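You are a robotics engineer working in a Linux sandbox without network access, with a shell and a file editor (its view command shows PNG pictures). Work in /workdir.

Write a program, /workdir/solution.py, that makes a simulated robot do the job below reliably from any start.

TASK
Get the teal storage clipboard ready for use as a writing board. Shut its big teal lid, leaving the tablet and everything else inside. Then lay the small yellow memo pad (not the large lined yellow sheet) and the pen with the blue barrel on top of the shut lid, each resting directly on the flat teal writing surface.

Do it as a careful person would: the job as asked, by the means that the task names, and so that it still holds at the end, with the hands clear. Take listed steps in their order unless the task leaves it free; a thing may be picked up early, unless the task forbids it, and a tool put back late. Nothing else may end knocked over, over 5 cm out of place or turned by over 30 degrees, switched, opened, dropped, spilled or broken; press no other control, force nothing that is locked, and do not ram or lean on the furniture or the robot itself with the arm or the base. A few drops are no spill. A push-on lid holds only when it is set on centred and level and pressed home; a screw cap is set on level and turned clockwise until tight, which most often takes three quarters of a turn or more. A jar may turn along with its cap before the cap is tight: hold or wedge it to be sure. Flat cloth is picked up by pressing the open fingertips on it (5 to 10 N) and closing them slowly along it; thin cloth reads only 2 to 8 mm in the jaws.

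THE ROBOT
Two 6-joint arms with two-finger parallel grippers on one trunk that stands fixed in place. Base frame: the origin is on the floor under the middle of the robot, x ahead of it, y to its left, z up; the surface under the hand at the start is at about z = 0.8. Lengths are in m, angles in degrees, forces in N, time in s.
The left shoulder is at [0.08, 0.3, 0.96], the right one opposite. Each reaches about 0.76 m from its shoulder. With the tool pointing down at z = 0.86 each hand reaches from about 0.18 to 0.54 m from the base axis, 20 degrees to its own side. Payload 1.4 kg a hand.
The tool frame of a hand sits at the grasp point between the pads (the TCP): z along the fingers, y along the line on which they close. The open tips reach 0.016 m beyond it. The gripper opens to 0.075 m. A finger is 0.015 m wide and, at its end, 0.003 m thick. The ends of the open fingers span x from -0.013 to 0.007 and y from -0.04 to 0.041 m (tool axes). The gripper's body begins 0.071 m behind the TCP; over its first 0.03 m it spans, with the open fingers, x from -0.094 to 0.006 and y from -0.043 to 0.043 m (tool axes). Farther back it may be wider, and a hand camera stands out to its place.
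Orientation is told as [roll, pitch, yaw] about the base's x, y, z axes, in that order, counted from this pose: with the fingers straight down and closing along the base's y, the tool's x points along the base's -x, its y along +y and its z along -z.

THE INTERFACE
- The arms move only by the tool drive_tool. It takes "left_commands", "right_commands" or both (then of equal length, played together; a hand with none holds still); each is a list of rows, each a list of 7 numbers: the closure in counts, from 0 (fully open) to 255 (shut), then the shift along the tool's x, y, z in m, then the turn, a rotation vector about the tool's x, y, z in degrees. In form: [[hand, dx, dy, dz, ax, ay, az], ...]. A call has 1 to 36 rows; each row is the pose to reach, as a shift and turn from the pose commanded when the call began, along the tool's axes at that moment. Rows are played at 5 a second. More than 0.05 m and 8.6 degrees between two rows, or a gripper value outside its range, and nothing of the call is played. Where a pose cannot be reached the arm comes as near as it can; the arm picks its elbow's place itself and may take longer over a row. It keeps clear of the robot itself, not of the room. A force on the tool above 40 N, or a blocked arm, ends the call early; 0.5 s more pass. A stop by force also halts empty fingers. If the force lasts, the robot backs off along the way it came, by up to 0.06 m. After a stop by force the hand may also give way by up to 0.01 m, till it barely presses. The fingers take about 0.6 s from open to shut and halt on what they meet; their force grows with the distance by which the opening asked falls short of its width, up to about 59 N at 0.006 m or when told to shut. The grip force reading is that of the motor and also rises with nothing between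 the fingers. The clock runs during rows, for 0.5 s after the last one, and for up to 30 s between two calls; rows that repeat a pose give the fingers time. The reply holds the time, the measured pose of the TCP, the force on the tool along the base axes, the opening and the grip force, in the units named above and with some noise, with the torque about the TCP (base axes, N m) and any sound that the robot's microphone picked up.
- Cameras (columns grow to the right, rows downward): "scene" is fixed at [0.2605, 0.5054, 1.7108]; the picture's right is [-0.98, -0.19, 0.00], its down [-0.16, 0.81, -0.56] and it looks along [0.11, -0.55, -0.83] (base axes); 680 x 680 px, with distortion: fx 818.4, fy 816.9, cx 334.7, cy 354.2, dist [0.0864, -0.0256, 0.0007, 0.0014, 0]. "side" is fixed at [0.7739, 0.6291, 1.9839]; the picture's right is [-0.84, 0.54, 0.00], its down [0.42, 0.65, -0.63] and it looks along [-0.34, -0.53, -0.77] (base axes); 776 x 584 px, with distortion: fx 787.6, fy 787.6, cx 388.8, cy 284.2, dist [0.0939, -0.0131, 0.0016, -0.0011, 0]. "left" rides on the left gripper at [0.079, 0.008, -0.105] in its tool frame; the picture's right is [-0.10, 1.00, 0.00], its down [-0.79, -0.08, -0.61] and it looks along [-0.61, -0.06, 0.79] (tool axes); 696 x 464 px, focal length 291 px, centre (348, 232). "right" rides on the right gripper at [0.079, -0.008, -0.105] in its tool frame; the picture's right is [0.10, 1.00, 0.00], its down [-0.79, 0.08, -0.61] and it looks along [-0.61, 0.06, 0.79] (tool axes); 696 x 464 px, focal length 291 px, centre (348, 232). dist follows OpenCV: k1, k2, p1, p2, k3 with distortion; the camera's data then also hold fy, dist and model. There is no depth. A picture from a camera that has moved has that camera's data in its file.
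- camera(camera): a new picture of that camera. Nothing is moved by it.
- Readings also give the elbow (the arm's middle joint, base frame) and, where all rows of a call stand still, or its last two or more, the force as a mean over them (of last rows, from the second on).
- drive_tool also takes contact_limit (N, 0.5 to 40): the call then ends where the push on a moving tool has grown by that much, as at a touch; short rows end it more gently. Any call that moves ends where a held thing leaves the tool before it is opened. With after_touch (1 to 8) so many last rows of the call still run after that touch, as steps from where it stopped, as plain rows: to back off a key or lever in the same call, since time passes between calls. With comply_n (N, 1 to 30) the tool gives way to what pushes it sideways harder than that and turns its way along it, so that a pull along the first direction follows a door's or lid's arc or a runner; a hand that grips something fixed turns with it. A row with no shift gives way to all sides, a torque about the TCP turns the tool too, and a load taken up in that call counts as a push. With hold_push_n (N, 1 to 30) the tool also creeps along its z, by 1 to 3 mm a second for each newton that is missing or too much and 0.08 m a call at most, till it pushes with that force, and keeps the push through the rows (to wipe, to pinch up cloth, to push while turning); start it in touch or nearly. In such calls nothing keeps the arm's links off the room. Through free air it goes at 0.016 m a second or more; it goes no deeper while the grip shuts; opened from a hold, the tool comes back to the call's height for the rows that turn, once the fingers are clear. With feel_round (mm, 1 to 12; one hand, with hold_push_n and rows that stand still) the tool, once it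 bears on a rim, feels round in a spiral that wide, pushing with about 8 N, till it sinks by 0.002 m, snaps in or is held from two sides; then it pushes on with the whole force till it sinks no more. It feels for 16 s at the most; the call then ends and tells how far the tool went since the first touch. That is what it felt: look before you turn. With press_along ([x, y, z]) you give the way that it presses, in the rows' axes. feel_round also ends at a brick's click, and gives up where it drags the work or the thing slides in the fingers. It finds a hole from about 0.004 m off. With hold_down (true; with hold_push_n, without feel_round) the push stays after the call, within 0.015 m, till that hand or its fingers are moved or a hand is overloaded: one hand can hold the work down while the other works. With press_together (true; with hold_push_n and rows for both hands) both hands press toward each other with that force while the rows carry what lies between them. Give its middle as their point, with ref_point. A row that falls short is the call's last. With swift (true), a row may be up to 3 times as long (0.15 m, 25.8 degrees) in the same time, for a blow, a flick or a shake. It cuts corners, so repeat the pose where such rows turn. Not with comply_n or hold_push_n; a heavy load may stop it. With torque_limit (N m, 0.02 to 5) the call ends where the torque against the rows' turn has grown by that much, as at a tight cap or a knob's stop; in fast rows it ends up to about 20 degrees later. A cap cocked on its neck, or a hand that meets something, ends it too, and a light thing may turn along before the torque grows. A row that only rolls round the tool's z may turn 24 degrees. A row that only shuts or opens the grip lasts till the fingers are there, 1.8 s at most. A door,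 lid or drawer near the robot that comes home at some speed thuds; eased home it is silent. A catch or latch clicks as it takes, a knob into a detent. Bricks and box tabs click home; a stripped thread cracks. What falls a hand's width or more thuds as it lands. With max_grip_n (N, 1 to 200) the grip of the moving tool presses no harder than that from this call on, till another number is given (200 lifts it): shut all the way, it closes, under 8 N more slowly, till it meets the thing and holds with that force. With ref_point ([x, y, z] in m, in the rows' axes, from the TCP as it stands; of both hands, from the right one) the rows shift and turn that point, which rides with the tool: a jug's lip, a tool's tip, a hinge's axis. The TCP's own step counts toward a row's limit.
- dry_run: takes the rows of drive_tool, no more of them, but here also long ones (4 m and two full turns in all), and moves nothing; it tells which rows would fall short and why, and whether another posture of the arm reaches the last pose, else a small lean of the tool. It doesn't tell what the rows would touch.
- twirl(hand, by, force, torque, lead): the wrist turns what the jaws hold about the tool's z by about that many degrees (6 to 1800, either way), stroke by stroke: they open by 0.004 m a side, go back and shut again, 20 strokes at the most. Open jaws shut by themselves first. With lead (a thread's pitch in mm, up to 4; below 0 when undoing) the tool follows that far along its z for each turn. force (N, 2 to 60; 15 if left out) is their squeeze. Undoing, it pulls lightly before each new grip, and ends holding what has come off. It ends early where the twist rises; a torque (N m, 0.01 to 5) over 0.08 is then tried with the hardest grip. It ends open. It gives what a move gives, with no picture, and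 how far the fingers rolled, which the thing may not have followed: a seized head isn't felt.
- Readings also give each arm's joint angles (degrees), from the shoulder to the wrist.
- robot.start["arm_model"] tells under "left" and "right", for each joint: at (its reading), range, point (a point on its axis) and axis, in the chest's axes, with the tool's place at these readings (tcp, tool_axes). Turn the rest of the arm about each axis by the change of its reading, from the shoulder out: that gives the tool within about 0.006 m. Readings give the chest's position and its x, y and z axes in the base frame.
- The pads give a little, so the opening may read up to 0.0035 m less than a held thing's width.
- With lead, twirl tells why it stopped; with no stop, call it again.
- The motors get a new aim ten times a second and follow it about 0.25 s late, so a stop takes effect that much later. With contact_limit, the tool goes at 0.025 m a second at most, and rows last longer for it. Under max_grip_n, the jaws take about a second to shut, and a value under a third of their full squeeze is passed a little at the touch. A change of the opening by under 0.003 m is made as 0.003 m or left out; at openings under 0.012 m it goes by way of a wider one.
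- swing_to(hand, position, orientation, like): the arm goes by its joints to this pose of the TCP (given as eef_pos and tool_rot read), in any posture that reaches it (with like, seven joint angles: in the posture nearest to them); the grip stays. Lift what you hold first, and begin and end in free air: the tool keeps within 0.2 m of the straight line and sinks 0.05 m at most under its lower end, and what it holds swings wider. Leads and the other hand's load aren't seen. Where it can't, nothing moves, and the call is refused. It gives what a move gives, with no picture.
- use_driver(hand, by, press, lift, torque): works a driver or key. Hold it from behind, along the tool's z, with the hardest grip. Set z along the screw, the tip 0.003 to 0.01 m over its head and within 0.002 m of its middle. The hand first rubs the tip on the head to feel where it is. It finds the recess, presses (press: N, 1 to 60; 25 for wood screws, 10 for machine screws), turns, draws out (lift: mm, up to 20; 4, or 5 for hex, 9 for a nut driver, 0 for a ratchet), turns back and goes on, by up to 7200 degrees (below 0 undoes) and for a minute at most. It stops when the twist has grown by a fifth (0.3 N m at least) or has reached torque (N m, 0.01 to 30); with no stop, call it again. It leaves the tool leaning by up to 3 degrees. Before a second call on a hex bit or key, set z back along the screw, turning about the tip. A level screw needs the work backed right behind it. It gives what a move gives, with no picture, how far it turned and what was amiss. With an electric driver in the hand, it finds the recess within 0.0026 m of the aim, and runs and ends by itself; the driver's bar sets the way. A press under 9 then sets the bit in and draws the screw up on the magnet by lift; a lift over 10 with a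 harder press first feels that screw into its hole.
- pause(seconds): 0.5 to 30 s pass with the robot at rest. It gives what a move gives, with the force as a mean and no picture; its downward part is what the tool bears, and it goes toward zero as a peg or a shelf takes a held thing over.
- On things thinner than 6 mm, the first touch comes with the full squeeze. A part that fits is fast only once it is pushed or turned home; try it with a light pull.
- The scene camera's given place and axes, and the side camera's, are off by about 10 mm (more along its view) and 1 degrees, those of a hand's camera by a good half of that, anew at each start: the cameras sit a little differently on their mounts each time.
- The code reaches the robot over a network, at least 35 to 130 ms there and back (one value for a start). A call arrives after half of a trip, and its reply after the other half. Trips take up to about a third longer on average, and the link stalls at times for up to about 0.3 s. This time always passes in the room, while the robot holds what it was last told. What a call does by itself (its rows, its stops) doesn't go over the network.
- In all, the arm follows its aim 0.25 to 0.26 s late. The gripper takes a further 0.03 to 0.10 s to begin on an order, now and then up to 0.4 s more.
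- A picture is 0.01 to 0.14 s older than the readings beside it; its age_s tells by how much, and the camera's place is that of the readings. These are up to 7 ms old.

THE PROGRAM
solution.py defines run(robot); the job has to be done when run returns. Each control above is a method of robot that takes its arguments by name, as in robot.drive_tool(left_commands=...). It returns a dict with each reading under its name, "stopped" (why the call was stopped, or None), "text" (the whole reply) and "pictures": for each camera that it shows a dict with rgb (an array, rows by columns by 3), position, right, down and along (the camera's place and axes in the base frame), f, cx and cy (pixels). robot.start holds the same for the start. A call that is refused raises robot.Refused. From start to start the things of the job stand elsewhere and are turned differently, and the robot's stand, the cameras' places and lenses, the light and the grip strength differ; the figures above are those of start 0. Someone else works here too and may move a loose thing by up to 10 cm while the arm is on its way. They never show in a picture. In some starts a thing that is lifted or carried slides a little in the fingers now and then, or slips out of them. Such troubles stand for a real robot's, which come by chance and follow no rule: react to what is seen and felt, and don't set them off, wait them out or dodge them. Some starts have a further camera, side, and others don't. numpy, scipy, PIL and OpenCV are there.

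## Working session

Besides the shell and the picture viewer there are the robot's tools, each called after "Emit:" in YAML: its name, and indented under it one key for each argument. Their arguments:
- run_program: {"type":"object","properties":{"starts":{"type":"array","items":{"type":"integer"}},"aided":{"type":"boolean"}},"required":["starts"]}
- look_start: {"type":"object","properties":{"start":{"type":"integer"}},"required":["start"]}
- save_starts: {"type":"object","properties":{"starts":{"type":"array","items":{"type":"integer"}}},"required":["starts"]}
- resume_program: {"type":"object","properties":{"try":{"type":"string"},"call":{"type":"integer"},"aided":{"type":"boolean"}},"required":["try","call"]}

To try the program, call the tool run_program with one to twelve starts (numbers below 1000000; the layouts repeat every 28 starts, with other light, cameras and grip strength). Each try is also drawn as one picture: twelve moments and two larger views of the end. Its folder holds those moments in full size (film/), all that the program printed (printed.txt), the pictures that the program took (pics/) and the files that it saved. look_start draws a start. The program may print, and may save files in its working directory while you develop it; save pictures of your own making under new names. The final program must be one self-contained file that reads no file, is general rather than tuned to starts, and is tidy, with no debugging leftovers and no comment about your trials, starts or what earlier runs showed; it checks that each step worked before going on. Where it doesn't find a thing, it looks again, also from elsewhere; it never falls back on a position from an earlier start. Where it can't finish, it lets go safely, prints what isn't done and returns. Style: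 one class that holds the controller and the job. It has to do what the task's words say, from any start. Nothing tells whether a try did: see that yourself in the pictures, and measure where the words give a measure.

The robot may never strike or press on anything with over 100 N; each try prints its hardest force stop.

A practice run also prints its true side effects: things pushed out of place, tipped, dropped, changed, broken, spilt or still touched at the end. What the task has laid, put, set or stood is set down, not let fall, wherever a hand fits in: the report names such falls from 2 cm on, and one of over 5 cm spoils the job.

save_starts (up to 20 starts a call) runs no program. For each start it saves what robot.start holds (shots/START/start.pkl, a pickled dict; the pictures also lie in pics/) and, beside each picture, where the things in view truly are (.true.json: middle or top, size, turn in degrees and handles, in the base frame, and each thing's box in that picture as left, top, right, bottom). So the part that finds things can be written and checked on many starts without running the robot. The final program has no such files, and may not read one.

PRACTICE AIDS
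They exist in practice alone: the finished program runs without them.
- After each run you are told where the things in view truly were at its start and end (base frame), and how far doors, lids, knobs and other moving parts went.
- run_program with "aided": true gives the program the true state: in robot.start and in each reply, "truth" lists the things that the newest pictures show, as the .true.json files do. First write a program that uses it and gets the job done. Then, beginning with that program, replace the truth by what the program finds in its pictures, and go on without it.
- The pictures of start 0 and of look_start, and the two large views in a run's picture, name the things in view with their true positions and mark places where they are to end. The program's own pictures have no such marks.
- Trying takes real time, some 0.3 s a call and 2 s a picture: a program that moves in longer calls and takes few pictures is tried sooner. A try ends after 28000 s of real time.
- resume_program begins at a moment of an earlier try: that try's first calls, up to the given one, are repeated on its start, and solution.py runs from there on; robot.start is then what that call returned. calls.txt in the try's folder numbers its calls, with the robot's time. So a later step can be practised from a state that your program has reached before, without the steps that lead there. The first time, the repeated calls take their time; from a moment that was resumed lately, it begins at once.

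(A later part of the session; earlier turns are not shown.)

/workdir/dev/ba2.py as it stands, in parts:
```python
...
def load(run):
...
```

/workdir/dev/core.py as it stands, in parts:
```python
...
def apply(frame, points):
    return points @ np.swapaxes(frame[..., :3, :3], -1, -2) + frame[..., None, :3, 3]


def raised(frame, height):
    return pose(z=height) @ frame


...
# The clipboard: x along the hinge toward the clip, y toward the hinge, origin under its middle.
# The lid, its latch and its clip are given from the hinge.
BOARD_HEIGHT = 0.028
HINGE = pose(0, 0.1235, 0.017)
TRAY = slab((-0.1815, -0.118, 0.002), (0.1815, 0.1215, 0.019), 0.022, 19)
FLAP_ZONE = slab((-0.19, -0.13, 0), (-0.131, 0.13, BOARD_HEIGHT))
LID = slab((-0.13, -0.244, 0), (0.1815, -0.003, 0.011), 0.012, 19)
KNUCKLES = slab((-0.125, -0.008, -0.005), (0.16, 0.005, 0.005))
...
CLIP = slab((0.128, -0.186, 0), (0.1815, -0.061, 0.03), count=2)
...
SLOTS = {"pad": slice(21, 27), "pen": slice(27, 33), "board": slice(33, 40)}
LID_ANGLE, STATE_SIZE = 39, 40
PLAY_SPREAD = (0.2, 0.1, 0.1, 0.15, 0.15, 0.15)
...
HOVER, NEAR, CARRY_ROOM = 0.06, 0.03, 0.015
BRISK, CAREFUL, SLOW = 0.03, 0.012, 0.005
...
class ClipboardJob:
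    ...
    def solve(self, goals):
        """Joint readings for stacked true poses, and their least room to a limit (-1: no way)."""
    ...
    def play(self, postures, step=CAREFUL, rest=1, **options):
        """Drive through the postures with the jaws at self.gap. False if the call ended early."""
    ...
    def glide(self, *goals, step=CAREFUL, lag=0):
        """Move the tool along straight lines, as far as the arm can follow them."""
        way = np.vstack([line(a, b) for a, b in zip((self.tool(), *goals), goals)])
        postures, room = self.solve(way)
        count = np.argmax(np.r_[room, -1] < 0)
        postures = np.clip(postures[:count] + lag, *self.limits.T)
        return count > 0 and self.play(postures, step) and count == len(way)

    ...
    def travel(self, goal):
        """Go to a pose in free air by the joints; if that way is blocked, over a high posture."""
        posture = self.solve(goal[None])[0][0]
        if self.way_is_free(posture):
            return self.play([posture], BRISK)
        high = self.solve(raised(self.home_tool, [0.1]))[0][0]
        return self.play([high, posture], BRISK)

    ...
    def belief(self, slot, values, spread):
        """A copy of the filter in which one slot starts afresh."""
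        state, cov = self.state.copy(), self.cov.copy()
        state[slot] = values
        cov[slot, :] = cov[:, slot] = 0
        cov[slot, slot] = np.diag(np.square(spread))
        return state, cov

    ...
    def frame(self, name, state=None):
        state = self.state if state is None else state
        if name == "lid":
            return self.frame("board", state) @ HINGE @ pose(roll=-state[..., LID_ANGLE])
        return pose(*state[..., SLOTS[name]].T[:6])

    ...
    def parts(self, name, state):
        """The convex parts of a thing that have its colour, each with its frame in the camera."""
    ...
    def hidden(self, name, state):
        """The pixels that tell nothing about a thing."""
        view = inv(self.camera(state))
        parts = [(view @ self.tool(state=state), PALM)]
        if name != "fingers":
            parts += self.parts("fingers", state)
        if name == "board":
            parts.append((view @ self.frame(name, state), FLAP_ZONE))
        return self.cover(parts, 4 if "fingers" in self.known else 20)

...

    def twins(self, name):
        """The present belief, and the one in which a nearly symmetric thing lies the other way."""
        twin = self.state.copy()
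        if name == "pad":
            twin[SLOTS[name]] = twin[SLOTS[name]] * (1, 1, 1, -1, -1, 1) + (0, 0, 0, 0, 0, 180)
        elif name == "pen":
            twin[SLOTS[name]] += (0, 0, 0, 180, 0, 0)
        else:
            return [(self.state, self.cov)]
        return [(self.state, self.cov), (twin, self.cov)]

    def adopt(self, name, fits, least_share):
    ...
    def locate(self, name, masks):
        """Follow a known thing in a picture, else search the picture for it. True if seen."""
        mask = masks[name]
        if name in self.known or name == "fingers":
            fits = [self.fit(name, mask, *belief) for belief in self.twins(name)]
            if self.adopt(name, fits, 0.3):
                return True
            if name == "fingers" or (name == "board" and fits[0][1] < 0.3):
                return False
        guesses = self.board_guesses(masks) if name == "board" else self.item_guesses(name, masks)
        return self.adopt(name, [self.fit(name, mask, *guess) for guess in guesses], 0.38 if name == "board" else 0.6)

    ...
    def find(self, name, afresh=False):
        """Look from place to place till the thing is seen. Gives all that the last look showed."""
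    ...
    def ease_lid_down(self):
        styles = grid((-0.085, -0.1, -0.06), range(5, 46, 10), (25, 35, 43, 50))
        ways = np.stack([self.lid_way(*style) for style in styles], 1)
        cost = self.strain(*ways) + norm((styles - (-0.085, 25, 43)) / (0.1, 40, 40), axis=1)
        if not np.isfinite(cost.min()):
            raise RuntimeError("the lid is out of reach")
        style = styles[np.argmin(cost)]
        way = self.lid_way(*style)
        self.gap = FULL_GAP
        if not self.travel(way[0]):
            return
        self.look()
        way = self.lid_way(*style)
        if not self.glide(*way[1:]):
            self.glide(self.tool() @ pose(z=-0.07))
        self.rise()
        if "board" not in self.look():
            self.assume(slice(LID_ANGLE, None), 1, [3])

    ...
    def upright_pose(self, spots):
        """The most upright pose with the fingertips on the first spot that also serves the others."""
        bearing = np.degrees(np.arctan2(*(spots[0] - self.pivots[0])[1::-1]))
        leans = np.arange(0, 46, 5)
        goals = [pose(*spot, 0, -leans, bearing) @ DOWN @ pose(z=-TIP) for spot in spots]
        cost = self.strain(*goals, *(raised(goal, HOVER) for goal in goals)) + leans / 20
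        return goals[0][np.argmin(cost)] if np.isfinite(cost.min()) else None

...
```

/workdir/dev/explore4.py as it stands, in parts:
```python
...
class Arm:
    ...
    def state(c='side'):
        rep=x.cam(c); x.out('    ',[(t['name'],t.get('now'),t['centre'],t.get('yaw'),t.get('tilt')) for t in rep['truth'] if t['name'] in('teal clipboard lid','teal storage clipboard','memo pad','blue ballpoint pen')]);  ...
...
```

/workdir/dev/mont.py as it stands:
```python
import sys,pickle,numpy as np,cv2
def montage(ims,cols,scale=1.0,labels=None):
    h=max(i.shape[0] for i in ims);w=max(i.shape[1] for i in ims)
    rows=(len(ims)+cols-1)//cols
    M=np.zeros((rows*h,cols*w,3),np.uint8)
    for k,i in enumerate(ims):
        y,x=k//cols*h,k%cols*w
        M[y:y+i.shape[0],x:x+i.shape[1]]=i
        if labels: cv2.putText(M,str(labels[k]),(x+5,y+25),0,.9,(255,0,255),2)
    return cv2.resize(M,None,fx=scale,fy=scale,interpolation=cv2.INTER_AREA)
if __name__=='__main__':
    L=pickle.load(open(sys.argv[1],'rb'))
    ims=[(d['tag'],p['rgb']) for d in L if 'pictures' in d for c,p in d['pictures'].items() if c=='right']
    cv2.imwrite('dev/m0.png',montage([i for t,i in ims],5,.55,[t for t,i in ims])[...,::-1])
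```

```bash
cd /workdir && cat dev/tail.py; cat dev/build.sh; ls runs; for s in 4 5 9; do echo == $s; sed -n '/ease_lid_down/,/press_latch.*->/p' runs/008_start$s/out.txt | cut -c1-170 | head -40; done
```

```text
# ---- development harness (not part of the final program)
import pickle, time, traceback
np.set_printoptions(precision=4, suppress=True, linewidth=220)


class Tap:
    def __init__(s, robot):
        s.r = robot; s.start = robot.start; s.Refused = robot.Refused; s.log = [("start", {}, dict(robot.start), None)]; s.job = None

    def __getattr__(s, name):
        def call(**kw):
            try:
                rep = getattr(s.r, name)(**kw)
            except s.Refused as e:
                s.log.append((name, kw, str(e), None)); say("REFUSED", name, e); raise
            s.log.append((name, kw, dict(rep), None))
            if name != "camera":
                extra = [l for l in rep["text"].split("\n") if not l.startswith(("left_", "right_", "chest", "t:", "left joints", "right joints"))]
                T = s.job.tool(np.array(rep["right_joint angles"])[s.job.driven])
                low = apply(T, s.job.hand_points(rep["right_finger_gap"]))[:, 2].min()
                say("#%d" % (len(s.log) - 1), name[0], len(kw.get("right_commands", [])), brief(T), "low %.4f" % low,
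                    "F", rep["right_ft_force"], "gap", rep["right_finger_gap"], rep["stopped"] or "", extra or "")
            return rep
        return call


DEPTH = [0]
OUT = []


def say(*a):
    OUT.append("  " * DEPTH[0] + " ".join(str(v) for v in a))


def brief(v):
    if isinstance(v, np.ndarray) and v.shape == (4, 4):
        return "<%s %s>" % (v[:3, 3].round(3), Rotation.from_matrix((v @ DOWN)[:3, :3]).as_euler("xyz", degrees=True).round(0))
    if isinstance(v, tuple):
        return "(" + ", ".join(brief(u) for u in v) + ")"
    return "%.4f" % v if isinstance(v, float) else str(v)


def traced(job):
    def wrap(name):
        f = getattr(job, name)
        def g(*a, **k):
            say(name, brief(a)); DEPTH[0] += 1; t = time.process_time()
            try:
                r = f(*a, **k)
            finally:
                DEPTH[0] -= 1
            say("->", name, brief(r), "%.1fs" % (time.process_time() - t)); return r
        setattr(job, name, g)
    for name in "find ease_lid_down press_latch plan pick lay_down lower lay_on_lid is_laid rake".split():
        if hasattr(job, name): wrap(name)
    fits, fit, study = [], job.fit, job.study
    def fit2(name, *a, **k):
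        r = fit(name, *a, **k); fits.append((name, r[1], r[2])); return r
    def study2(picture, *a, **k):
        fits.clear(); seen = study(picture, *a, **k)
        say("#%d" % (len(job.robot.log) - 1), "look", *["%s %s" % (n, np.r_[job.state[SLOTS[n]][:3].round(3), job.state[SLOTS[n]][3:].round(1)].tolist()) for n in sorted(seen)],
            "|", *["%s %.2f/%.2f" % (n[:2], *max([f[1:] for f in fits if f[0] == n and f[1] > .2], key=lambda f: f[1])) for n in sorted({f[0] for f in fits if f[1] > .2})])
        job.robot.log[-1] = job.robot.log[-1][:3] + ((job.state.copy(), set(job.known), job.reading, seen),)
        return seen
    job.fit, job.study = fit2, study2
    return job


def run(robot):
    tap = Tap(robot)
    try:
        tap.job = traced(JOB(tap)); tap.job.run()
    except Exception:
        print(traceback.format_exc()[-900:]); say(traceback.format_exc())
    finally:
        say("state", tap.job.state[:21])
        open("out.txt", "w").write("\n".join(OUT) + "\n")
        pickle.dump(tap.log, open("log.pkl", "wb"))


JOB = ClipboardJob
cd /workdir; cat dev/core.py dev/tail.py $1 > solution.py
002_start0
003_start0
003_start6
003_start8
003_start9
004_start0
004_start11
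004_start2
007_start0
008_start1
008_start3
008_start4
008_start5
008_start8
008_start9
== 4
ease_lid_down ()
  #7 d 12 <[0.328 0.06  1.128] [ 47. -17. -18.]> low 1.0888 F [-2.2, -3.4, -2.4] gap 0.075  
  #8 look board [0.416, 0.044, 0.8, 0.1, 0.2, -0.1, 91.0] | bo 0.56/0.96 pa 1.00/0.20
  #9 d 25 <[0.333 0.087 1.011] [ 47. -17. -18.]> low 0.9723 F [3.5, 6.1, 2.0] gap 0.075  
  #10 d 25 <[ 0.332 -0.116  0.877] [ 59. -14. -21.]> low 0.8352 F [-0.6, 1.7, 0.0] gap 0.075  
  #11 d 7 <[ 0.331 -0.118  0.933] [ 58. -13. -21.]> low 0.8916 F [0.3, 1.2, -2.2] gap 0.075  
  #12 look board [0.393, 0.042, 0.8, -0.1, 0.0, -1.1, 1.7] | bo 0.54/0.91 pa 0.39/0.98
-> ease_lid_down None 0.7s
find (board)
  #13 d 15 <[ 0.36  -0.238  1.118] [-22. -40.  80.]> low 1.0919 F [-0.6, 0.3, -2.0] gap 0.075  
  #14 look board [0.407, 0.043, 0.8, -0.1, 0.1, 0.1, 0.6] | bo 0.70/0.86 pa 1.00/0.40
-> find {'board'} 0.7s
press_latch ()
  #15 d 12 <[ 0.411 -0.057  0.907] [ 0. -1. 35.]> low 0.8910 F [-8.5, -7.9, -2.8] gap 0.0  
  #16 d 4 <[ 0.411 -0.057  0.88 ] [ 0. -1. 35.]> low 0.8643 F [0.0, 0.4, 1.1] gap 0.0  
  #17 d 8 <[ 0.41  -0.056  0.849] [ 0. -1. 35.]> low 0.8335 F [0.8, -0.8, 1.4] gap 0.0  
  #18 d 3 <[ 0.411 -0.056  0.847] [ 0. -1. 35.]> low 0.8308 F [1.0, 1.1, 4.6] gap 0.0  
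  #19 d 3 <[ 0.411 -0.056  0.845] [ 0. -1. 35.]> low 0.8294 F [3.0, 1.7, 7.0] gap 0.0  ['heard: click']
  #20 d 8 <[ 0.408 -0.059  0.896] [ 0.  1. 35.]> low 0.8806 F [0.4, -0.3, -0.9] gap 0.0  
-> press_latch None 0.1s
lay_on_lid (pad)
  find (pad)
    #22 d 9 <[ 0.343 -0.267  0.918] [-6. 14. -3.]> low 0.8980 F [4.5, 0.9, 0.5] gap 0.075  
    #23 look pad [0.309, -0.2, 0.805, -0.0, -0.0, 101.4] | bo 0.26/0.63 pa 1.00/0.99
  -> find {'pad'} 1.2s
  is_laid (pad)
  -> is_laid False 0.0s
  plan (pad)
  -> plan (<[ 0.309 -0.2    0.816] [ -0.  -0. 101.]>, 0.0750) 0.3s
  pick (pad, <[ 0.309 -0.2    0.816] [ -0.  -0. 101.]>, 0.0750)
    #24 d 16 <[ 0.309 -0.203  0.875] [  0.   1. 101.]> low 0.8590 F [2.5, 2.2, 0.0] gap 0.075  
    #25 look pad [0.312, -0.201, 0.804, -0.0, 0.0, 281.0] | bo 0.24/0.93 pa 1.00/0.93
    #26 d 4 <[ 0.314 -0.201  0.849] [ -1.   0. 101.]> low 0.8331 F [-1.7, 0.0, 2.8] gap 0.075  
    #27 look pad [0.313, -0.202, 0.804, -0.1, 0.1, 280.8] | pa 1.00/0.95
    lower (<[ 0.313 -0.202  0.816] [ -0.  -0. 101.]>)
      #28 d 6 <[ 0.312 -0.202  0.827] [  0.  -0. 101.]> low 0.8111 F [-1.5, 0.5, 0.4] gap 0.075  
      #29 d 4 <[ 0.313 -0.201  0.815] [  0.  -0. 101.]> low 0.7993 F [0.0, 0.6, 1.9] gap 0.075  
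      #30 d 2 <[ 0.313 -0.202  0.815] [  0.  -0. 101.]> low 0.7990 F [-1.1, 0.5, 6.1] gap 0.0748  
      #31 d 2 <[ 0.313 -0.201  0.815] [  0.  -0. 101.]> low 0.7995 F [-1.7, -0.1, 4.6] gap 0.0748  
    -> lower -0.0008 0.0s
== 5
ease_lid_down ()
  #7 d 21 <[0.327 0.062 1.125] [ 47. -17. -19.]> low 1.0861 F [-0.6, -2.7, -2.2] gap 0.075  
  #8 look board [0.414, 0.045, 0.8, 0.0, 0.1, -0.1, 91.2] | bo 0.56/0.97
  #9 d 25 <[0.33  0.086 1.012] [ 47. -17. -19.]> low 0.9726 F [3.3, 3.6, 2.3] gap 0.075  
  #10 d 24 <[ 0.33  -0.113  0.877] [ 58. -14. -21.]> low 0.8355 F [0.9, 0.0, -2.1] gap 0.075  
  #11 d 7 <[ 0.329 -0.113  0.933] [ 58. -13. -21.]> low 0.8917 F [-0.8, -0.5, -2.8] gap 0.075  
  #12 look board [0.391, 0.047, 0.8, 0.1, -0.0, -1.2, 2.0] pad [0.317, -0.158, 0.805, 0.1, -0.0, 228.6] pen [0.426, -0.164, 0.804, 0.0, 0.0, 59.8] | bo 0.54/0.93 pa 0.66/
-> ease_lid_down None 0.6s
find (board)
  #13 d 15 <[ 0.36  -0.237  1.119] [-22. -40.  81.]> low 1.0928 F [1.5, 2.3, 0.4] gap 0.075  
  #14 look board [0.394, 0.047, 0.8, 0.1, 0.0, -1.0, 1.7] | bo 0.70/0.72
-> find {'board'} 0.6s
press_latch ()
  #15 d 11 <[ 0.391 -0.056  0.907] [ 0. -5. 37.]> low 0.8911 F [-6.9, -5.4, -1.4] gap 0.0  
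  #16 d 4 <[ 0.395 -0.053  0.879] [ 0. -6. 37.]> low 0.8633 F [0.6, 0.5, 1.5] gap 0.0  
  #17 d 8 <[ 0.394 -0.053  0.852] [ 0. -6. 37.]> low 0.8356 F [1.0, -0.1, 2.9] gap 0.0  
  #18 d 3 <[ 0.394 -0.052  0.851] [ 0. -6. 37.]> low 0.8347 F [-0.5, 0.0, 4.7] gap 0.0  
  #19 d 3 <[ 0.394 -0.053  0.85 ] [ 0. -6. 37.]> low 0.8334 F [2.4, 2.1, 7.9] gap 0.0  ['heard: click']
  #20 d 8 <[ 0.39  -0.056  0.897] [ 0. -4. 37.]> low 0.8805 F [-0.5, -0.7, -2.2] gap 0.0  
-> press_latch None 0.1s
lay_on_lid (pad)
  find (pad)
    #21 d 10 <[ 0.373 -0.137  0.933] [ 13.  15. -20.]> low 0.9089 F [1.8, 0.9, -0.4] gap 0.075  
    #22 look board [0.391, 0.047, 0.8, 0.3, -0.0, -1.8, -0.0] pad [0.317, -0.159, 0.805, 0.2, -0.0, 227.9] pen [0.425, -0.165, 0.804, 0.0, 0.0, 59.6] | bo 0.56/0.87 pa 1.
  -> find {'pad', 'pen', 'board'} 0.5s
  is_laid (pad)
  -> is_laid False 0.0s
  plan (pad)
  -> plan (<[ 0.317 -0.159  0.816] [-0.  0. 48.]>, 0.0750) 0.3s
  pick (pad, <[ 0.317 -0.159  0.816] [-0.  0. 48.]>, 0.0750)
    #23 d 12 <[ 0.317 -0.158  0.875] [ 1.  0. 48.]> low 0.8585 F [2.4, 1.9, -0.1] gap 0.075  
    #24 look pad [0.317, -0.159, 0.805, 0.2, 0.0, 228.1] pen [0.425, -0.165, 0.804, 0.0, 0.0, 59.3] | pa 1.00/0.90 pe 0.63/0.83
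    #25 d 4 <[ 0.319 -0.157  0.85 ] [ 0. -1. 48.]> low 0.8338 F [-0.8, -0.5, 2.4] gap 0.075  
    #26 look pad [0.369, -0.141, 0.804, -0.0, 0.0, 228.1] pen [0.425, -0.165, 0.804, 0.0, 0.0, 59.3] | pa 0.66/0.99 pe 0.53/0.96
  -> pick False 0.4s
  #27 d 7 <[ 0.318 -0.157  0.905] [ 0.  0. 48.]> low 0.8890 F [1.0, -0.3, -2.5] gap 0.075  
  find (pad)
    #28 d 5 <[ 0.375 -0.168  0.999] [-24.  -5.  49.]> low 0.9684 F [-0.4, -1.4, -3.2] gap 0.075  
    #29 look board [0.39, 0.046, 0.8, 0.3, -0.0, -1.6, -0.0] pad [0.37, -0.14, 0.805, -0.0, 0.1, 228.3] pen [0.425, -0.165, 0.804, 0.0, 0.0, 59.4] | bo 0.41/0.81 pa 1.00/
  -> find {'pad', 'pen', 'board'} 0.5s
== 9
ease_lid_down ()
  #7 d 14 <[0.295 0.027 1.136] [ 46. -11. -13.]> low 1.0966 F [0.3, -0.7, 1.3] gap 0.0751  
  #8 look board [0.372, 0.003, 0.8, 0.1, -0.1, -0.3, 92.4] | bo 0.54/0.94 pa 1.00/0.38
  #9 d 25 <[0.286 0.057 1.017] [ 45. -10. -11.]> low 0.9776 F [2.9, 3.3, 2.1] gap 0.0751  
  #10 d 25 <[ 0.284 -0.158  0.874] [ 56.  -8. -13.]> low 0.8323 F [-0.2, 1.5, -2.2] gap 0.0751  
  #11 d 6 <[ 0.282 -0.157  0.931] [ 56.  -7. -13.]> low 0.8891 F [0.1, 0.1, -3.0] gap 0.0751  
  #12 look board [0.352, -0.002, 0.8, 0.0, -0.0, 0.0, 2.2] | bo 0.59/0.91
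-> ease_lid_down None 0.6s
find (board)
  #13 d 11 <[ 0.336 -0.215  1.087] [  0. -30.  47.]> low 1.0714 F [-3.0, -0.5, -4.3] gap 0.0751  
  #14 look board [0.362, -0.001, 0.8, 0.1, -0.0, 0.6, 1.6] pen [0.616, -0.338, 0.805, -0.0, -0.0, 271.5] | bo 0.70/0.87 pa 0.50/0.90 pe 0.67/0.89
-> find {'pen', 'board'} 0.6s
press_latch ()
  #15 d 9 <[ 0.364 -0.103  0.908] [ 1.  0. 33.]> low 0.8918 F [-2.8, -2.7, -0.9] gap 0.0  
  #16 d 4 <[ 0.367 -0.1    0.88 ] [ 1. -1. 33.]> low 0.8643 F [-0.1, -0.4, 1.6] gap 0.0  
  #17 d 7 <[ 0.366 -0.099  0.849] [ 1. -1. 33.]> low 0.8336 F [-0.2, -0.9, 1.5] gap 0.0  
  #18 d 3 <[ 0.367 -0.1    0.847] [ 1. -1. 33.]> low 0.8310 F [1.8, 1.1, 4.2] gap 0.0  
  #19 d 3 <[ 0.368 -0.099  0.845] [ 1. -1. 33.]> low 0.8296 F [2.1, 1.4, 8.5] gap 0.0  ['heard: click']
  #20 d 8 <[ 0.364 -0.101  0.896] [ 1.  1. 33.]> low 0.8801 F [1.5, 0.3, -2.2] gap 0.0  
-> press_latch None 0.1s
lay_on_lid (pad)
  find (pad)
    #21 d 5 <[ 0.391 -0.205  0.932] [ 0.  0. 30.]> low 0.9162 F [4.4, 2.3, 0.8] gap 0.0751  
    #22 look board [0.368, -0.003, 0.8, 0.1, -0.0, 1.0, 0.1] pad [0.437, -0.264, 0.804, 0.3, 0.0, 106.4] pen [0.622, -0.338, 0.805, 180.0, -0.0, 272.2] | bo 0.45/0.95 pa 
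  -> find {'pad', 'pen', 'board'} 0.5s
  is_laid (pad)
  -> is_laid False 0.0s
  plan (pad)
  -> plan (<[ 0.437 -0.264  0.816] [  0.   0. 106.]>, 0.0750) 0.3s
  pick (pad, <[ 0.437 -0.264  0.816] [  0.   0. 106.]>, 0.0750)
    #23 d 12 <[ 0.437 -0.263  0.875] [  1.   0. 106.]> low 0.8583 F [2.5, 1.0, 0.5] gap 0.0751  
    #24 look pad [0.437, -0.265, 0.804, 0.3, 0.1, 106.6] | pa 1.00/0.97
    #25 d 4 <[ 0.44  -0.263  0.852] [ -0.   0. 106.]> low 0.8357 F [-0.2, 1.1, 1.5] gap 0.0751  
    #26 look pad [0.437, -0.265, 0.804, 0.3, 0.1, 106.7] | pa 1.00/0.97
    lower (<[ 0.437 -0.265  0.816] [  0.   0. 107.]>)
      #27 d 6 <[ 0.436 -0.265  0.826] [  0.  -0. 107.]> low 0.8097 F [-0.9, -0.1, 2.5] gap 0.0751  
      #28 d 4 <[ 0.438 -0.266  0.816] [  0.   0. 107.]> low 0.8005 F [-0.1, 1.5, 1.1] gap 0.0751  
      #29 d 2 <[ 0.438 -0.265  0.815] [  0.   0. 107.]> low 0.7995 F [-0.3, 0.8, 4.9] gap 0.0748  
      #30 d 2 <[ 0.438 -0.265  0.815] [  0.   0. 107.]> low 0.7995 F [0.1, 1.0, 3.9] gap 0.0748  
    -> lower -0.0004 0.0s
```

```bash
cd /workdir && ls runs/008_start5 runs/008_start5/film; cat runs/008_start5/printed.txt; cat dev/show.py; cat dev/off.py; python3 -c "
import json
for s in (4,5,9):
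    t=json.load(open(f'shots/{s}/pics/000_scene.true.json'))
    print(s, json.dumps(t)[:1500] if s==4 else '')
"; ls shots/4/pics
```

```text
runs/008_start5:
calls.txt
film
film.png
log.pkl
out.txt
pics
printed.txt
solution.py

runs/008_start5/film:
00_0s.png
01_9s.png
02_20s.png
03_32s.png
04_47s.png
05_59s.png
06_64s.png
07_77s.png
08_88s.png
09_101s.png
10_115s.png
11_128s.png
{'pad': True, 'pen': True} True
from off import *
L=pickle.load(open(f'runs/{sys.argv[1]}/log.pkl','rb'));j=job(L[0][2]);ims=[];lab=[]
want=eval(sys.argv[2]) if len(sys.argv)>2 else None
for i,(n,kw,rep,x) in enumerate(L):
    if x and (want is None or i in want):
        j.state,j.known,j.reading,seen=x;ims.append(draw(j,rep['pictures']['right']['rgb'],masks=want is not None));lab.append('%d %s'%(i,' '.join(sorted(seen))))
save(ims,*((5,.5) if want is None else (min(len(ims),3) if len(ims)!=4 else 2,.9 if len(ims)>4 else 1)),lab)
import sys,os,pickle,types,time,numpy as np,cv2
import core
from core import *
from mont import montage
np.set_printoptions(precision=3,suppress=True,linewidth=200)
COL={'board':(255,255,0),'pad':(255,0,0),'pen':(0,255,0),'fingers':(0,255,255)}
def job(start): return ClipboardJob(types.SimpleNamespace(start=start))
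def draw(j,rgb,names=None,masks=False,state=None):
    im=rgb.copy()
    for n in names or j.known:
        if masks:
            m=j.colour_mask(rgb*j.white_balance,n)>.5
            e=m&~(cv2.erode(m.astype(np.uint8),np.ones((3,3),np.uint8))>0); im[e]=(255,255,255)
        px,no,d=j.outline(n,(j.state if state is None else state)[None])
        for u in px[0]:
            if abs(u).max()<2000: cv2.circle(im,(int(round(u[0])),int(round(u[1]))),1,COL[n],-1)
    return im
def shots(): return sorted(int(s) for s in os.listdir('shots'))
def start(s): return pickle.load(open(f'shots/{s}/start.pkl','rb'))
def save(ims,cols,scale,labels=None,f='dev/m0.png'): cv2.imwrite(f,montage(ims,cols,scale,labels)[...,::-1])
4 {"time_s": 0.0, "things": [{"name": "teal clipboard lid", "centre": [0.449, 0.182, 0.941], "handles": [[0.505, 0.181, 1.063]], "moves": "turns", "axis": [-1.0, 0.02, 0.0], "pivot": [0.448, 0.171, 0.817], "now": 91.0, "shut_open": [0.0, 110.0], "box": [383, 362, 570, 639]}, {"name": "memo pad", "centre": [0.314, -0.199, 0.804], "size": [0.096, 0.056, 0.009], "yaw": -79.0, "tilt": 0, "foot_top_z": [0.8, 0.809], "box": [272, 319, 340, 368]}, {"name": "teal clipboard writing board", "top": [0.435, 0.184, 0.941], "size": [0.23, 0.28], "yaw": 89.0}, {"name": "blue ballpoint pen", "centre": [0.627, -0.264, 0.805], "size": [0.13, 0.012, 0.01], "yaw": -51.0, "tilt": 0, "foot_top_z": [0.8, 0.81], "box": [88, 455, 178, 463]}, {"name": "visit form", "centre": [0.445, -0.442, 0.8], "corners": [[0.588, -0.339, 0.8], [0.309, -0.329, 0.8], [0.302, -0.545, 0.801], [0.581, -0.555, 0.8]], "top_z": 0.801, "own_corners": [[0.309, -0.329, 0.8], [0.302, -0.545, 0.801], [0.581, -0.555, 0.8], [0.588, -0.339, 0.8]], "lies_open": 1.0, "box": [32, 261, 249, 415]}, {"name": "teal clipboard clip",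 "centre": [0.571, 0.185, 0.941], "handles": [[0.566, 0.19, 0.941]], "moves": "turns", "axis": [0.0, -0.02, -1.0], "pivot": [0.596, 0.187, 0.941], "now": -0.0, "shut_open": [0.0, 50.0], "box": [406, 568, 425, 617]}, {"name": "blue pen button", "centre": [0.583, -0.21, 0.805], "handles": [[0.58, -0.207, 0.805]], "moves": "slides", "axis": [0.63, -0.77, 0.0], "now": -0.0, "shut_open": [0.0, 0.005], "box": [178, 455
5 
9 
000_left.json
000_left.png
000_left.true.json
000_right.json
000_right.png
000_right.true.json
000_scene.json
000_scene.png
000_scene.true.json
000_side.json
000_side.png
000_side.true.json
```

```bash
cd /workdir && for s in 007_start0 008_start1 008_start3 008_start8; do echo == $s; sed -n '/^press_latch/,/-> press_latch/p' runs/$s/out.txt | cut -c1-170 | head -40; grep -h "look board" runs/$s/out.txt | sed 's/pad.*|/|/; s/pen.*|/|/' | cut -c1-100; done; python3 - <<'E'
import json
for s in (0,1,3,4,5,8,9):
    t=json.load(open(f'shots/{s}/pics/000_scene.true.json'))
    print(s,[(x['name'],x.get('centre') or x.get('top'),x.get('yaw')) for x in t['things'] if 'clipboard' in x['name'] and 'lid' not in x['name'] and 'clip' != x['name'][-4:]])
t=json.load(open(f'shots/4/pics/000_scene.true.json'))
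for x in t['things']: print({k:v for k,v in x.items() if k not in('box','own_corners')})
E
```

```text
== 007_start0
press_latch ()
  #28 drive t 49.1 n 8 tcp [ 0.3638 -0.1009  0.9095] low 0.8936 rot [-0.6, -2.6, 36.1] F [-2.6, -2.7, 0.1] gap 0.0  ["right joints allow a turn about the tool's z of: [12
  #29 drive t 50.5 n 4 tcp [ 0.3662 -0.0984  0.8797] low 0.8638 rot [-0.6, -2.6, 36.1] F [0.9, -0.5, 2.0] gap 0.0  ["right joints allow a turn about the tool's z of: [120
  #30 drive t 52.5 n 7 tcp [ 0.3657 -0.098   0.8517] low 0.8358 rot [-0.6, -2.7, 36.0] F [0.0, 0.9, 3.5] gap 0.0  ["right joints allow a turn about the tool's z of: [120.
  #31 drive t 53.6 n 3 tcp [ 0.3655 -0.0981  0.8498] low 0.8339 rot [-0.6, -2.8, 36.0] F [1.2, 0.8, 5.7] gap 0.0  ["right joints allow a turn about the tool's z of: [120.
  #32 drive t 54.8 n 3 tcp [ 0.3658 -0.0983  0.8465] low 0.8306 rot [-0.7, -2.9, 36.0] F [1.3, 1.2, 9.7] gap 0.0  ["right joints allow a turn about the tool's z of: [120.
  #33 drive t 57.0 n 8 tcp [ 0.3625 -0.1021  0.8956] low 0.8798 rot [-0.6, -0.8, 36.1] F [-1.0, -0.1, -2.5] gap 0.0  ["right joints allow a turn about the tool's z of: [1
-> press_latch None 0.1s
  #13 look board [0.368, -0.006, 0.8, 0.0, 0.0, -1.1, 89.6] | bo 0.56/0.93 bo 0.55/0.91 bo 0.56/0.93
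  #15 look board [0.368, -0.005, 0.8, 0.0, 0.1, -1.3, 90.7] | bo 0.53/0.93
  #17 look board [0.368, -0.004, 0.8, 0.2, 0.2, -1.5, 92.3] | bo 0.58/0.84 pe 1.00/0.88 pe 1.00/0.82
  #27 look board [0.367, 0.0, 0.8, 0.1, -0.0, -2.2, 1.9] | bo 0.61/0.12 bo 0.61/0.85 bo 0.61/0.85 bo
    #35 look board [0.368, -0.003, 0.8, 0.1, -0.0, -1.7, 0.0] | bo 0.48/0.78 pa 1.00/0.99 pa 1.00/0.
    #55 look board [0.368, -0.003, 0.8, 0.2, 0.0, -1.7, 0.0] | bo 0.50/0.76 pa 1.00/0.99 pa 1.00/0.8
    #57 look board [0.368, -0.003, 0.8, 0.2, -0.0, -1.6, 0.1] | bo 0.38/0.79 pe 1.00/0.91 pe 1.00/0.
    #77 look board [0.369, -0.003, 0.801, 0.3, 0.0, -1.6, 0.1] | bo 0.58/0.74 pa 1.00/0.99 pa 1.00/0
    #79 look board [0.369, -0.003, 0.801, 0.3, 0.1, -1.7, 0.1] | bo 0.50/0.77 pa 1.00/0.99 pa 1.00/0
== 008_start1
press_latch ()
  #15 d 12 <[ 0.463 -0.107  0.908] [ 0. -6. 26.]> low 0.8914 F [-0.5, -1.6, -0.5] gap 0.0  
  #16 d 4 <[ 0.462 -0.107  0.878] [ 0. -5. 26.]> low 0.8620 F [2.4, 0.7, 1.6] gap 0.0  
  #17 d 7 <[ 0.463 -0.106  0.851] [ 0. -6. 26.]> low 0.8349 F [-0.3, 0.3, 0.5] gap 0.0  
  #18 d 3 <[ 0.463 -0.106  0.849] [ 0. -6. 26.]> low 0.8327 F [1.2, 0.4, 3.8] gap 0.0  
  #19 d 3 <[ 0.462 -0.106  0.844] [ 0. -6. 26.]> low 0.8275 F [2.9, 1.7, 6.8] gap 0.0  ['heard: click']
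  #20 d 8 <[ 0.461 -0.107  0.9  ] [ 0. -5. 26.]> low 0.8836 F [2.7, 1.0, 0.1] gap 0.0  
-> press_latch None 0.1s
  #4 look board [0.48, -0.016, 0.8, 0.0, -0.1, -0.9, 92.8] | bo 0.53/0.95
  #6 look board [0.47, -0.004, 0.8, 0.1, 0.0, -2.2, 91.8] | bo 0.49/0.85
  #8 look board [0.471, -0.003, 0.8, 0.1, 0.0, -1.2, 91.6] | bo 0.54/0.98 pa 0.63/0.31
  #12 look board [0.452, -0.005, 0.8, -0.0, 0.0, -1.2, 1.4] | bo 0.58/0.93 pe 0.34/0.16
  #14 look board [0.461, -0.005, 0.8, -0.0, 0.0, -0.6, 0.8] | bo 0.70/0.86 pa 0.57/0.98
    #24 look board [0.464, -0.006, 0.8, 0.0, 0.0, -0.2, 0.0] | bo 0.38/0.75 pa 1.00/0.97
    #26 look board [0.465, -0.006, 0.8, 0.0, 0.0, -0.4, 0.0] | bo 0.36/0.73 pa 1.00/0.96 pe 0.35/0.9
    #28 look board [0.466, -0.006, 0.8, 0.0, 0.0, -0.5, 0.0] | bo 0.31/0.74 pa 0.72/0.99
    #53 look board [0.467, -0.006, 0.8, 0.1, 0.0, -0.7, -0.0] | bo 0.38/0.83 pa 1.00/0.95
    #75 look board [0.468, -0.006, 0.8, 0.1, 0.0, -0.7, -0.0] | bo 0.34/0.71 pa 0.88/0.99 pe 1.00/0.
    #77 look board [0.468, -0.006, 0.8, 0.1, 0.0, -0.8, -0.0] | bo 0.35/0.85 pa 1.00/0.96 pe 1.00/0.
== 008_start3
press_latch ()
  #15 d 10 <[ 0.34  -0.058  0.906] [ 0. -1. 41.]> low 0.8904 F [-4.2, -3.8, -1.0] gap 0.0  
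  #16 d 4 <[ 0.341 -0.056  0.879] [ 0. -1. 41.]> low 0.8632 F [-0.6, -0.5, 0.7] gap 0.0  
  #17 d 8 <[ 0.341 -0.057  0.851] [ 0. -1. 41.]> low 0.8350 F [0.6, 0.5, 2.3] gap 0.0  
  #18 d 3 <[ 0.341 -0.056  0.85 ] [ 0. -1. 41.]> low 0.8341 F [0.0, 1.4, 4.9] gap 0.0  
  #19 d 3 <[ 0.341 -0.057  0.846] [ 0. -1. 41.]> low 0.8304 F [0.5, 0.7, 11.7] gap 0.0  ['heard: click']
  #20 d 8 <[ 0.338 -0.059  0.898] [ 0.  1. 41.]> low 0.8827 F [-0.5, -1.9, -3.1] gap 0.0  
-> press_latch None 0.1s
  #4 look board [0.361, 0.045, 0.8, 0.0, -0.0, 0.2, 90.7] | bo 0.38/0.95 fi 0.45/0.69 pa 1.00/0.36
  #6 look board [0.371, 0.041, 0.8, 0.0, -0.0, 0.3, 90.9] | bo 0.61/0.96 fi 0.45/0.71
  #8 look board [0.371, 0.04, 0.8, 0.0, -0.0, -0.2, 91.8] | bo 0.56/0.97 pe 0.51/0.98
  #12 look board [0.34, 0.042, 0.8, -0.1, 0.0, -2.4, 2.3] | bo 0.53/0.90 pa 1.00/0.94
  #14 look board [0.34, 0.042, 0.8, -0.1, 0.0, -1.2, 2.0] | bo 0.63/0.75
    #22 look board [0.337, 0.043, 0.8, 0.0, -0.1, -1.2, -0.0] | bo 0.32/0.92 pa 1.00/0.95 pe 1.00/0.
    #42 look board [0.338, 0.043, 0.8, 0.1, -0.1, -1.5, -0.1] | bo 0.34/0.77 pa 1.00/0.98
    #64 look board [0.342, 0.044, 0.8, 0.2, -0.1, -1.4, -0.1] | bo 0.50/0.78 pa 0.40/0.88 pe 1.00/0.
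    #66 look board [0.342, 0.044, 0.8, 0.2, -0.1, -1.4, -0.1] | bo 0.43/0.85 pa 1.00/0.99 pe 0.63/0.
== 008_start8
press_latch ()
  #15 d 9 <[ 0.39  -0.156  0.906] [ 0. -0. 24.]> low 0.8899 F [-2.8, -1.5, -0.9] gap 0.0  
  #16 d 4 <[ 0.39  -0.155  0.879] [ 0. -1. 24.]> low 0.8631 F [-0.3, -0.2, 1.8] gap 0.0  
  #17 d 7 <[ 0.39  -0.155  0.851] [ 0. -1. 24.]> low 0.8347 F [0.3, 0.7, 2.3] gap 0.0  
  #18 d 3 <[ 0.389 -0.155  0.848] [ 0. -1. 24.]> low 0.8324 F [0.3, -0.7, 5.7] gap 0.0  
  #19 d 3 <[ 0.389 -0.155  0.844] [ 0. -1. 24.]> low 0.8285 F [0.2, -1.0, 10.2] gap 0.0  ['heard: click']
  #20 d 8 <[ 0.386 -0.155  0.899] [ 0.  1. 24.]> low 0.8828 F [4.3, 1.2, -1.5] gap 0.0  
-> press_latch None 0.1s
  #4 look board [0.417, -0.057, 0.8, 0.0, 0.0, 0.6, 92.5] | bo 0.64/0.91 pa 1.00/0.47 pe 0.65/0.93
  #6 look board [0.418, -0.056, 0.8, 0.1, -0.0, -0.5, 92.0] | bo 0.50/0.93 pa 0.62/0.94
  #8 look board [0.417, -0.056, 0.8, 0.1, -0.0, -0.4, 91.9] | bo 0.56/0.92 pa 0.22/0.98 pe 1.00/0.91
  #12 look board [0.389, -0.055, 0.8, -0.1, 0.1, -1.6, 2.6] | bo 0.54/0.95 pa 0.54/0.98
  #14 look board [0.388, -0.054, 0.8, -0.1, 0.0, -1.0, 2.5] | bo 0.70/0.81 pa 0.77/0.98 pe 1.00/0.91
    #22 look board [0.392, -0.055, 0.8, -0.1, 0.0, -0.9, 0.0] | bo 0.37/0.77 pa 1.00/0.97 pe 1.00/0.
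    #27 look board [0.393, -0.055, 0.8, -0.1, 0.0, -1.0, 0.0] | bo 0.49/0.78 pa 1.00/0.98 pe 1.00/0.
    #29 look board [0.393, -0.055, 0.8, -0.0, 0.0, -0.9, -0.0] | bo 0.32/0.83 pa 1.00/0.97 pe 0.62/0
    #47 look board [0.394, -0.054, 0.8, 0.1, 0.0, -1.2, -0.1] | bo 0.59/0.87 pa 1.00/0.98 pe 1.00/0.
    #69 look board [0.394, -0.054, 0.799, 0.1, 0.0, -1.3, -0.1] | bo 0.45/0.76 pa 0.56/0.98 pe 1.00/
    #71 look board [0.394, -0.053, 0.799, 0.1, -0.0, -1.3, -0.2] | bo 0.60/0.87 pa 1.00/0.98 pe 0.68
0 [('teal clipboard writing board', [0.385, 0.134, 0.941], 89.0), ('teal clipboard latch', [0.375, 0.121, 1.063], None), ('teal storage clipboard', [0.371, -0.002, 0.814], -91.0)]
1 [('teal clipboard writing board', [0.485, 0.134, 0.941], 89.0), ('teal clipboard latch', [0.475, 0.121, 1.063], None), ('teal storage clipboard', [0.471, -0.002, 0.814], -91.0), ('teal clipboard pen flap', [0.308, 0.0, 0.825], None)]
3 [('teal clipboard writing board', [0.385, 0.184, 0.941], 89.0), ('teal clipboard latch', [0.375, 0.171, 1.063], None), ('teal storage clipboard', [0.371, 0.048, 0.814], -91.0), ('teal clipboard pen flap', [0.208, 0.05, 0.825], None)]
4 [('teal clipboard writing board', [0.435, 0.184, 0.941], 89.0), ('teal clipboard latch', [0.425, 0.171, 1.063], None), ('teal storage clipboard', [0.421, 0.048, 0.814], -91.0), ('teal clipboard pen flap', [0.258, 0.05, 0.825], None)]
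5 [('teal clipboard writing board', [0.435, 0.184, 0.941], 89.0), ('teal clipboard latch', [0.425, 0.171, 1.063], None), ('teal storage clipboard', [0.421, 0.048, 0.814], -91.0), ('teal clipboard pen flap', [0.258, 0.05, 0.825], None)]
8 [('teal clipboard writing board', [0.435, 0.084, 0.941], 89.0), ('teal storage clipboard', [0.421, -0.052, 0.814], -91.0), ('teal clipboard pen flap', [0.258, -0.05, 0.825], None), ('teal clipboard latch', [0.425, 0.071, 1.063], None)]
9 [('teal clipboard writing board', [0.385, 0.134, 0.941], 89.0), ('teal clipboard latch', [0.375, 0.121, 1.063], None), ('teal storage clipboard', [0.371, -0.002, 0.814], -91.0)]
{'name': 'teal clipboard lid', 'centre': [0.449, 0.182, 0.941], 'handles': [[0.505, 0.181, 1.063]], 'moves': 'turns', 'axis': [-1.0, 0.02, 0.0], 'pivot': [0.448, 0.171, 0.817], 'now': 91.0, 'shut_open': [0.0, 110.0]}
{'name': 'memo pad', 'centre': [0.314, -0.199, 0.804], 'size': [0.096, 0.056, 0.009], 'yaw': -79.0, 'tilt': 0, 'foot_top_z': [0.8, 0.809]}
{'name': 'teal clipboard writing board', 'top': [0.435, 0.184, 0.941], 'size': [0.23, 0.28], 'yaw': 89.0}
{'name': 'blue ballpoint pen', 'centre': [0.627, -0.264, 0.805], 'size': [0.13, 0.012, 0.01], 'yaw': -51.0, 'tilt': 0, 'foot_top_z': [0.8, 0.81]}
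{'name': 'visit form', 'centre': [0.445, -0.442, 0.8], 'corners': [[0.588, -0.339, 0.8], [0.309, -0.329, 0.8], [0.302, -0.545, 0.801], [0.581, -0.555, 0.8]], 'top_z': 0.801, 'lies_open': 1.0}
{'name': 'teal clipboard clip', 'centre': [0.571, 0.185, 0.941], 'handles': [[0.566, 0.19, 0.941]], 'moves': 'turns', 'axis': [0.0, -0.02, -1.0], 'pivot': [0.596, 0.187, 0.941], 'now': -0.0, 'shut_open': [0.0, 50.0]}
{'name': 'blue pen button', 'centre': [0.583, -0.21, 0.805], 'handles': [[0.58, -0.207, 0.805]], 'moves': 'slides', 'axis': [0.63, -0.77, 0.0], 'now': -0.0, 'shut_open': [0.0, 0.005]}
{'name': 'teal clipboard latch', 'centre': [0.425, 0.171, 1.063], 'handles': [[0.425, 0.164, 1.068]], 'moves': 'turns', 'axis': [-1.0, 0.02, 0.0], 'pivot': [0.426, 0.182, 1.059], 'now': -0.0, 'shut_open': [0.0, 30.0]}
{'name': 'black pen button', 'centre': [0.269, 0.109, 0.808], 'handles': [[0.269, 0.114, 0.808]], 'moves': 'slides', 'axis': [0.0, -1.0, 0.0], 'now': -0.0, 'shut_open': [0.0, 0.005]}
{'name': 'teal storage clipboard', 'centre': [0.421, 0.048, 0.814], 'size': [0.245, 0.363, 0.028], 'yaw': -91.0, 'tilt': 0, 'foot_top_z': [0.8, 0.828]}
{'name': 'tablet', 'centre': [0.47, 0.048, 0.81], 'size': [0.184, 0.254, 0.014], 'yaw': -90.0, 'tilt': 0, 'foot_top_z': [0.803, 0.817]}
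{'name': 'tablet volume-down key', 'centre': [0.507, -0.044, 0.812], 'handles': [[0.507, -0.045, 0.812]], 'moves': 'slides', 'axis': [-0.01, 1.0, 0.0], 'now': -0.0, 'shut_open': [0.0, 0.001]}
{'name': 'teal clipboard pen flap', 'centre': [0.258, 0.05, 0.825], 'handles': [[0.234, 0.051, 0.81]], 'moves': 'turns', 'axis': [0.02, 1.0, 0.0], 'pivot': [0.284, 0.05, 0.826], 'now': -0.0, 'shut_open': [0.0, 91.0]}
{'name': 'black ballpoint pen', 'centre': [0.27, 0.039, 0.808], 'size': [0.13, 0.012, 0.01], 'yaw': -90.0, 'tilt': 0, 'foot_top_z': [0.803, 0.813]}
{'name': 'tablet volume-up key', 'centre': [0.529, -0.044, 0.812], 'handles': [[0.529, -0.045, 0.812]], 'moves': 'slides', 'axis': [-0.01, 1.0, 0.0], 'now': -0.0, 'shut_open': [0.0, 0.001]}
{'name': 'memo pad', 'centre': [0.313, -0.009, 0.807], 'size': [0.096, 0.056, 0.009], 'yaw': -91.0, 'tilt': 0, 'foot_top_z': [0.803, 0.812]}
```

```bash
cd /workdir && python3 dev/show.py 008_start5 '[12,14,22,29]'
```

```text
(no output)
```

View /workdir/dev/m0.png

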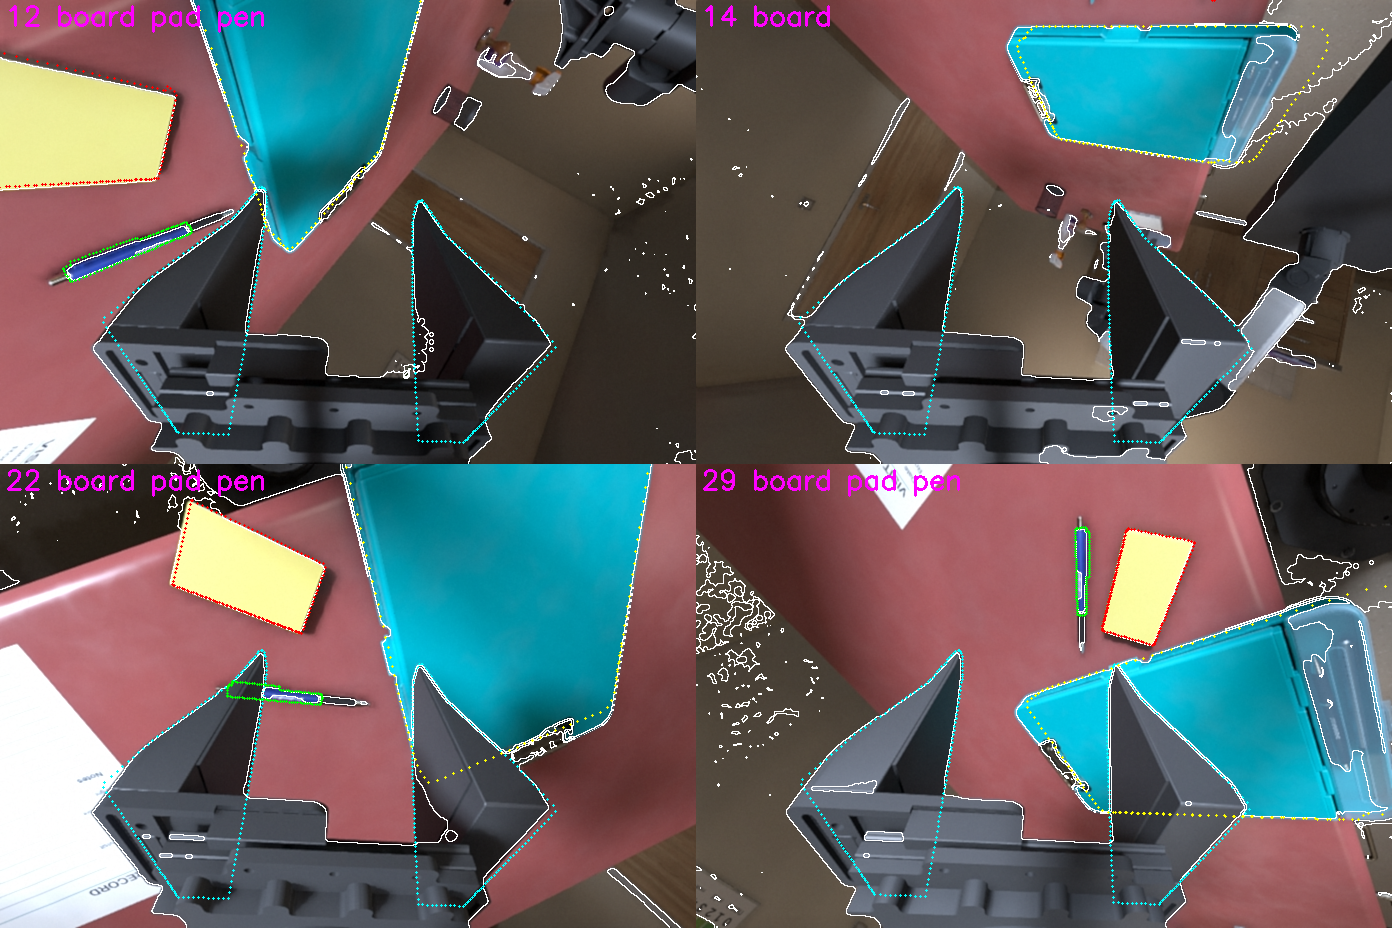

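```bash
cd /workdir && python3 - <<'E'
import re
s=open('dev/core.py').read()
s=s.replace("""            parts.append((view @ self.frame(name, state), FLAP_ZONE))
""","""            parts += [(view @ self.frame(name, state), FLAP_ZONE),
                      (view @ self.frame("lid", state), CLIP)]
""")
s=s.replace('''    def twins(self, name):
        """The present belief, and the one in which a nearly symmetric thing lies the other way."""
        twin = self.state.copy()
        if name == "pad":
            twin[SLOTS[name]] = twin[SLOTS[name]] * (1, 1, 1, -1, -1, 1) + (0, 0, 0, 0, 0, 180)
        elif name == "pen":
            twin[SLOTS[name]] += (0, 0, 0, 180, 0, 0)
        else:
            return [(self.state, self.cov)]
        return [(self.state, self.cov), (twin, self.cov)]
''','''    def variants(self, name):
        """The present belief, and one with the pad or the pen the other way or the lid fallen."""
        yield self.state, self.cov
        twin = self.state.copy()
        if name == "pad":
            twin[SLOTS[name]] = twin[SLOTS[name]] * (1, 1, 1, -1, -1, 1) + (0, 0, 0, 0, 0, 180)
            yield twin, self.cov
        elif name == "pen":
            twin[SLOTS[name]] += (0, 0, 0, 180, 0, 0)
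            yield twin, self.cov
        elif name == "board" and self.lid_is_up():
            yield self.belief(LID_SLOT, 1, [2])
''')
s=s.replace("self.twins(name)","self.variants(name)")
s=s.replace("LID_ANGLE, STATE_SIZE = 39, 40","LID_ANGLE, LID_SLOT, STATE_SIZE = 39, slice(39, 40), 40")
s=s.replace("slice(LID_ANGLE, None)","LID_SLOT")
s=s.replace('''    # The lid

''','''    # The lid

    def lid_is_up(self):
        return self.state[LID_ANGLE] > 8

''')
open('dev/core.py','w').write(s)
E
cat > dev/x_latch.py <<'E'


class Exp(ClipboardJob):
    def press_latch(self):
        spot = apply(self.frame("board"), np.array([(0.002, -0.1, BOARD_HEIGHT)]))[0]
        goal = self.upright_pose([spot])
        self.gap = 0
        self.travel(raised(goal, HOVER))
        for rep in range(2):
            self.glide(raised(goal, NEAR))
            idle = self.reading["right_ft_force"][2]
            for depth in np.arange(0, 0.09, 0.008):
                pressed = self.play(self.solve(raised(goal, [-depth]))[0], SLOW)
                if not pressed or self.reading["right_ft_force"][2] - idle > (28, 12)[rep]:
                    break
            self.play(self.solve(raised(goal, [0, NEAR, HOVER]))[0])
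        self.clicked = True

    def lay_on_lid(self, name):
        return self.find("board", afresh=True) if name == "pen" else None


JOB = Exp
E
sh dev/build.sh dev/x_latch.py
```

```text
(no output)
```

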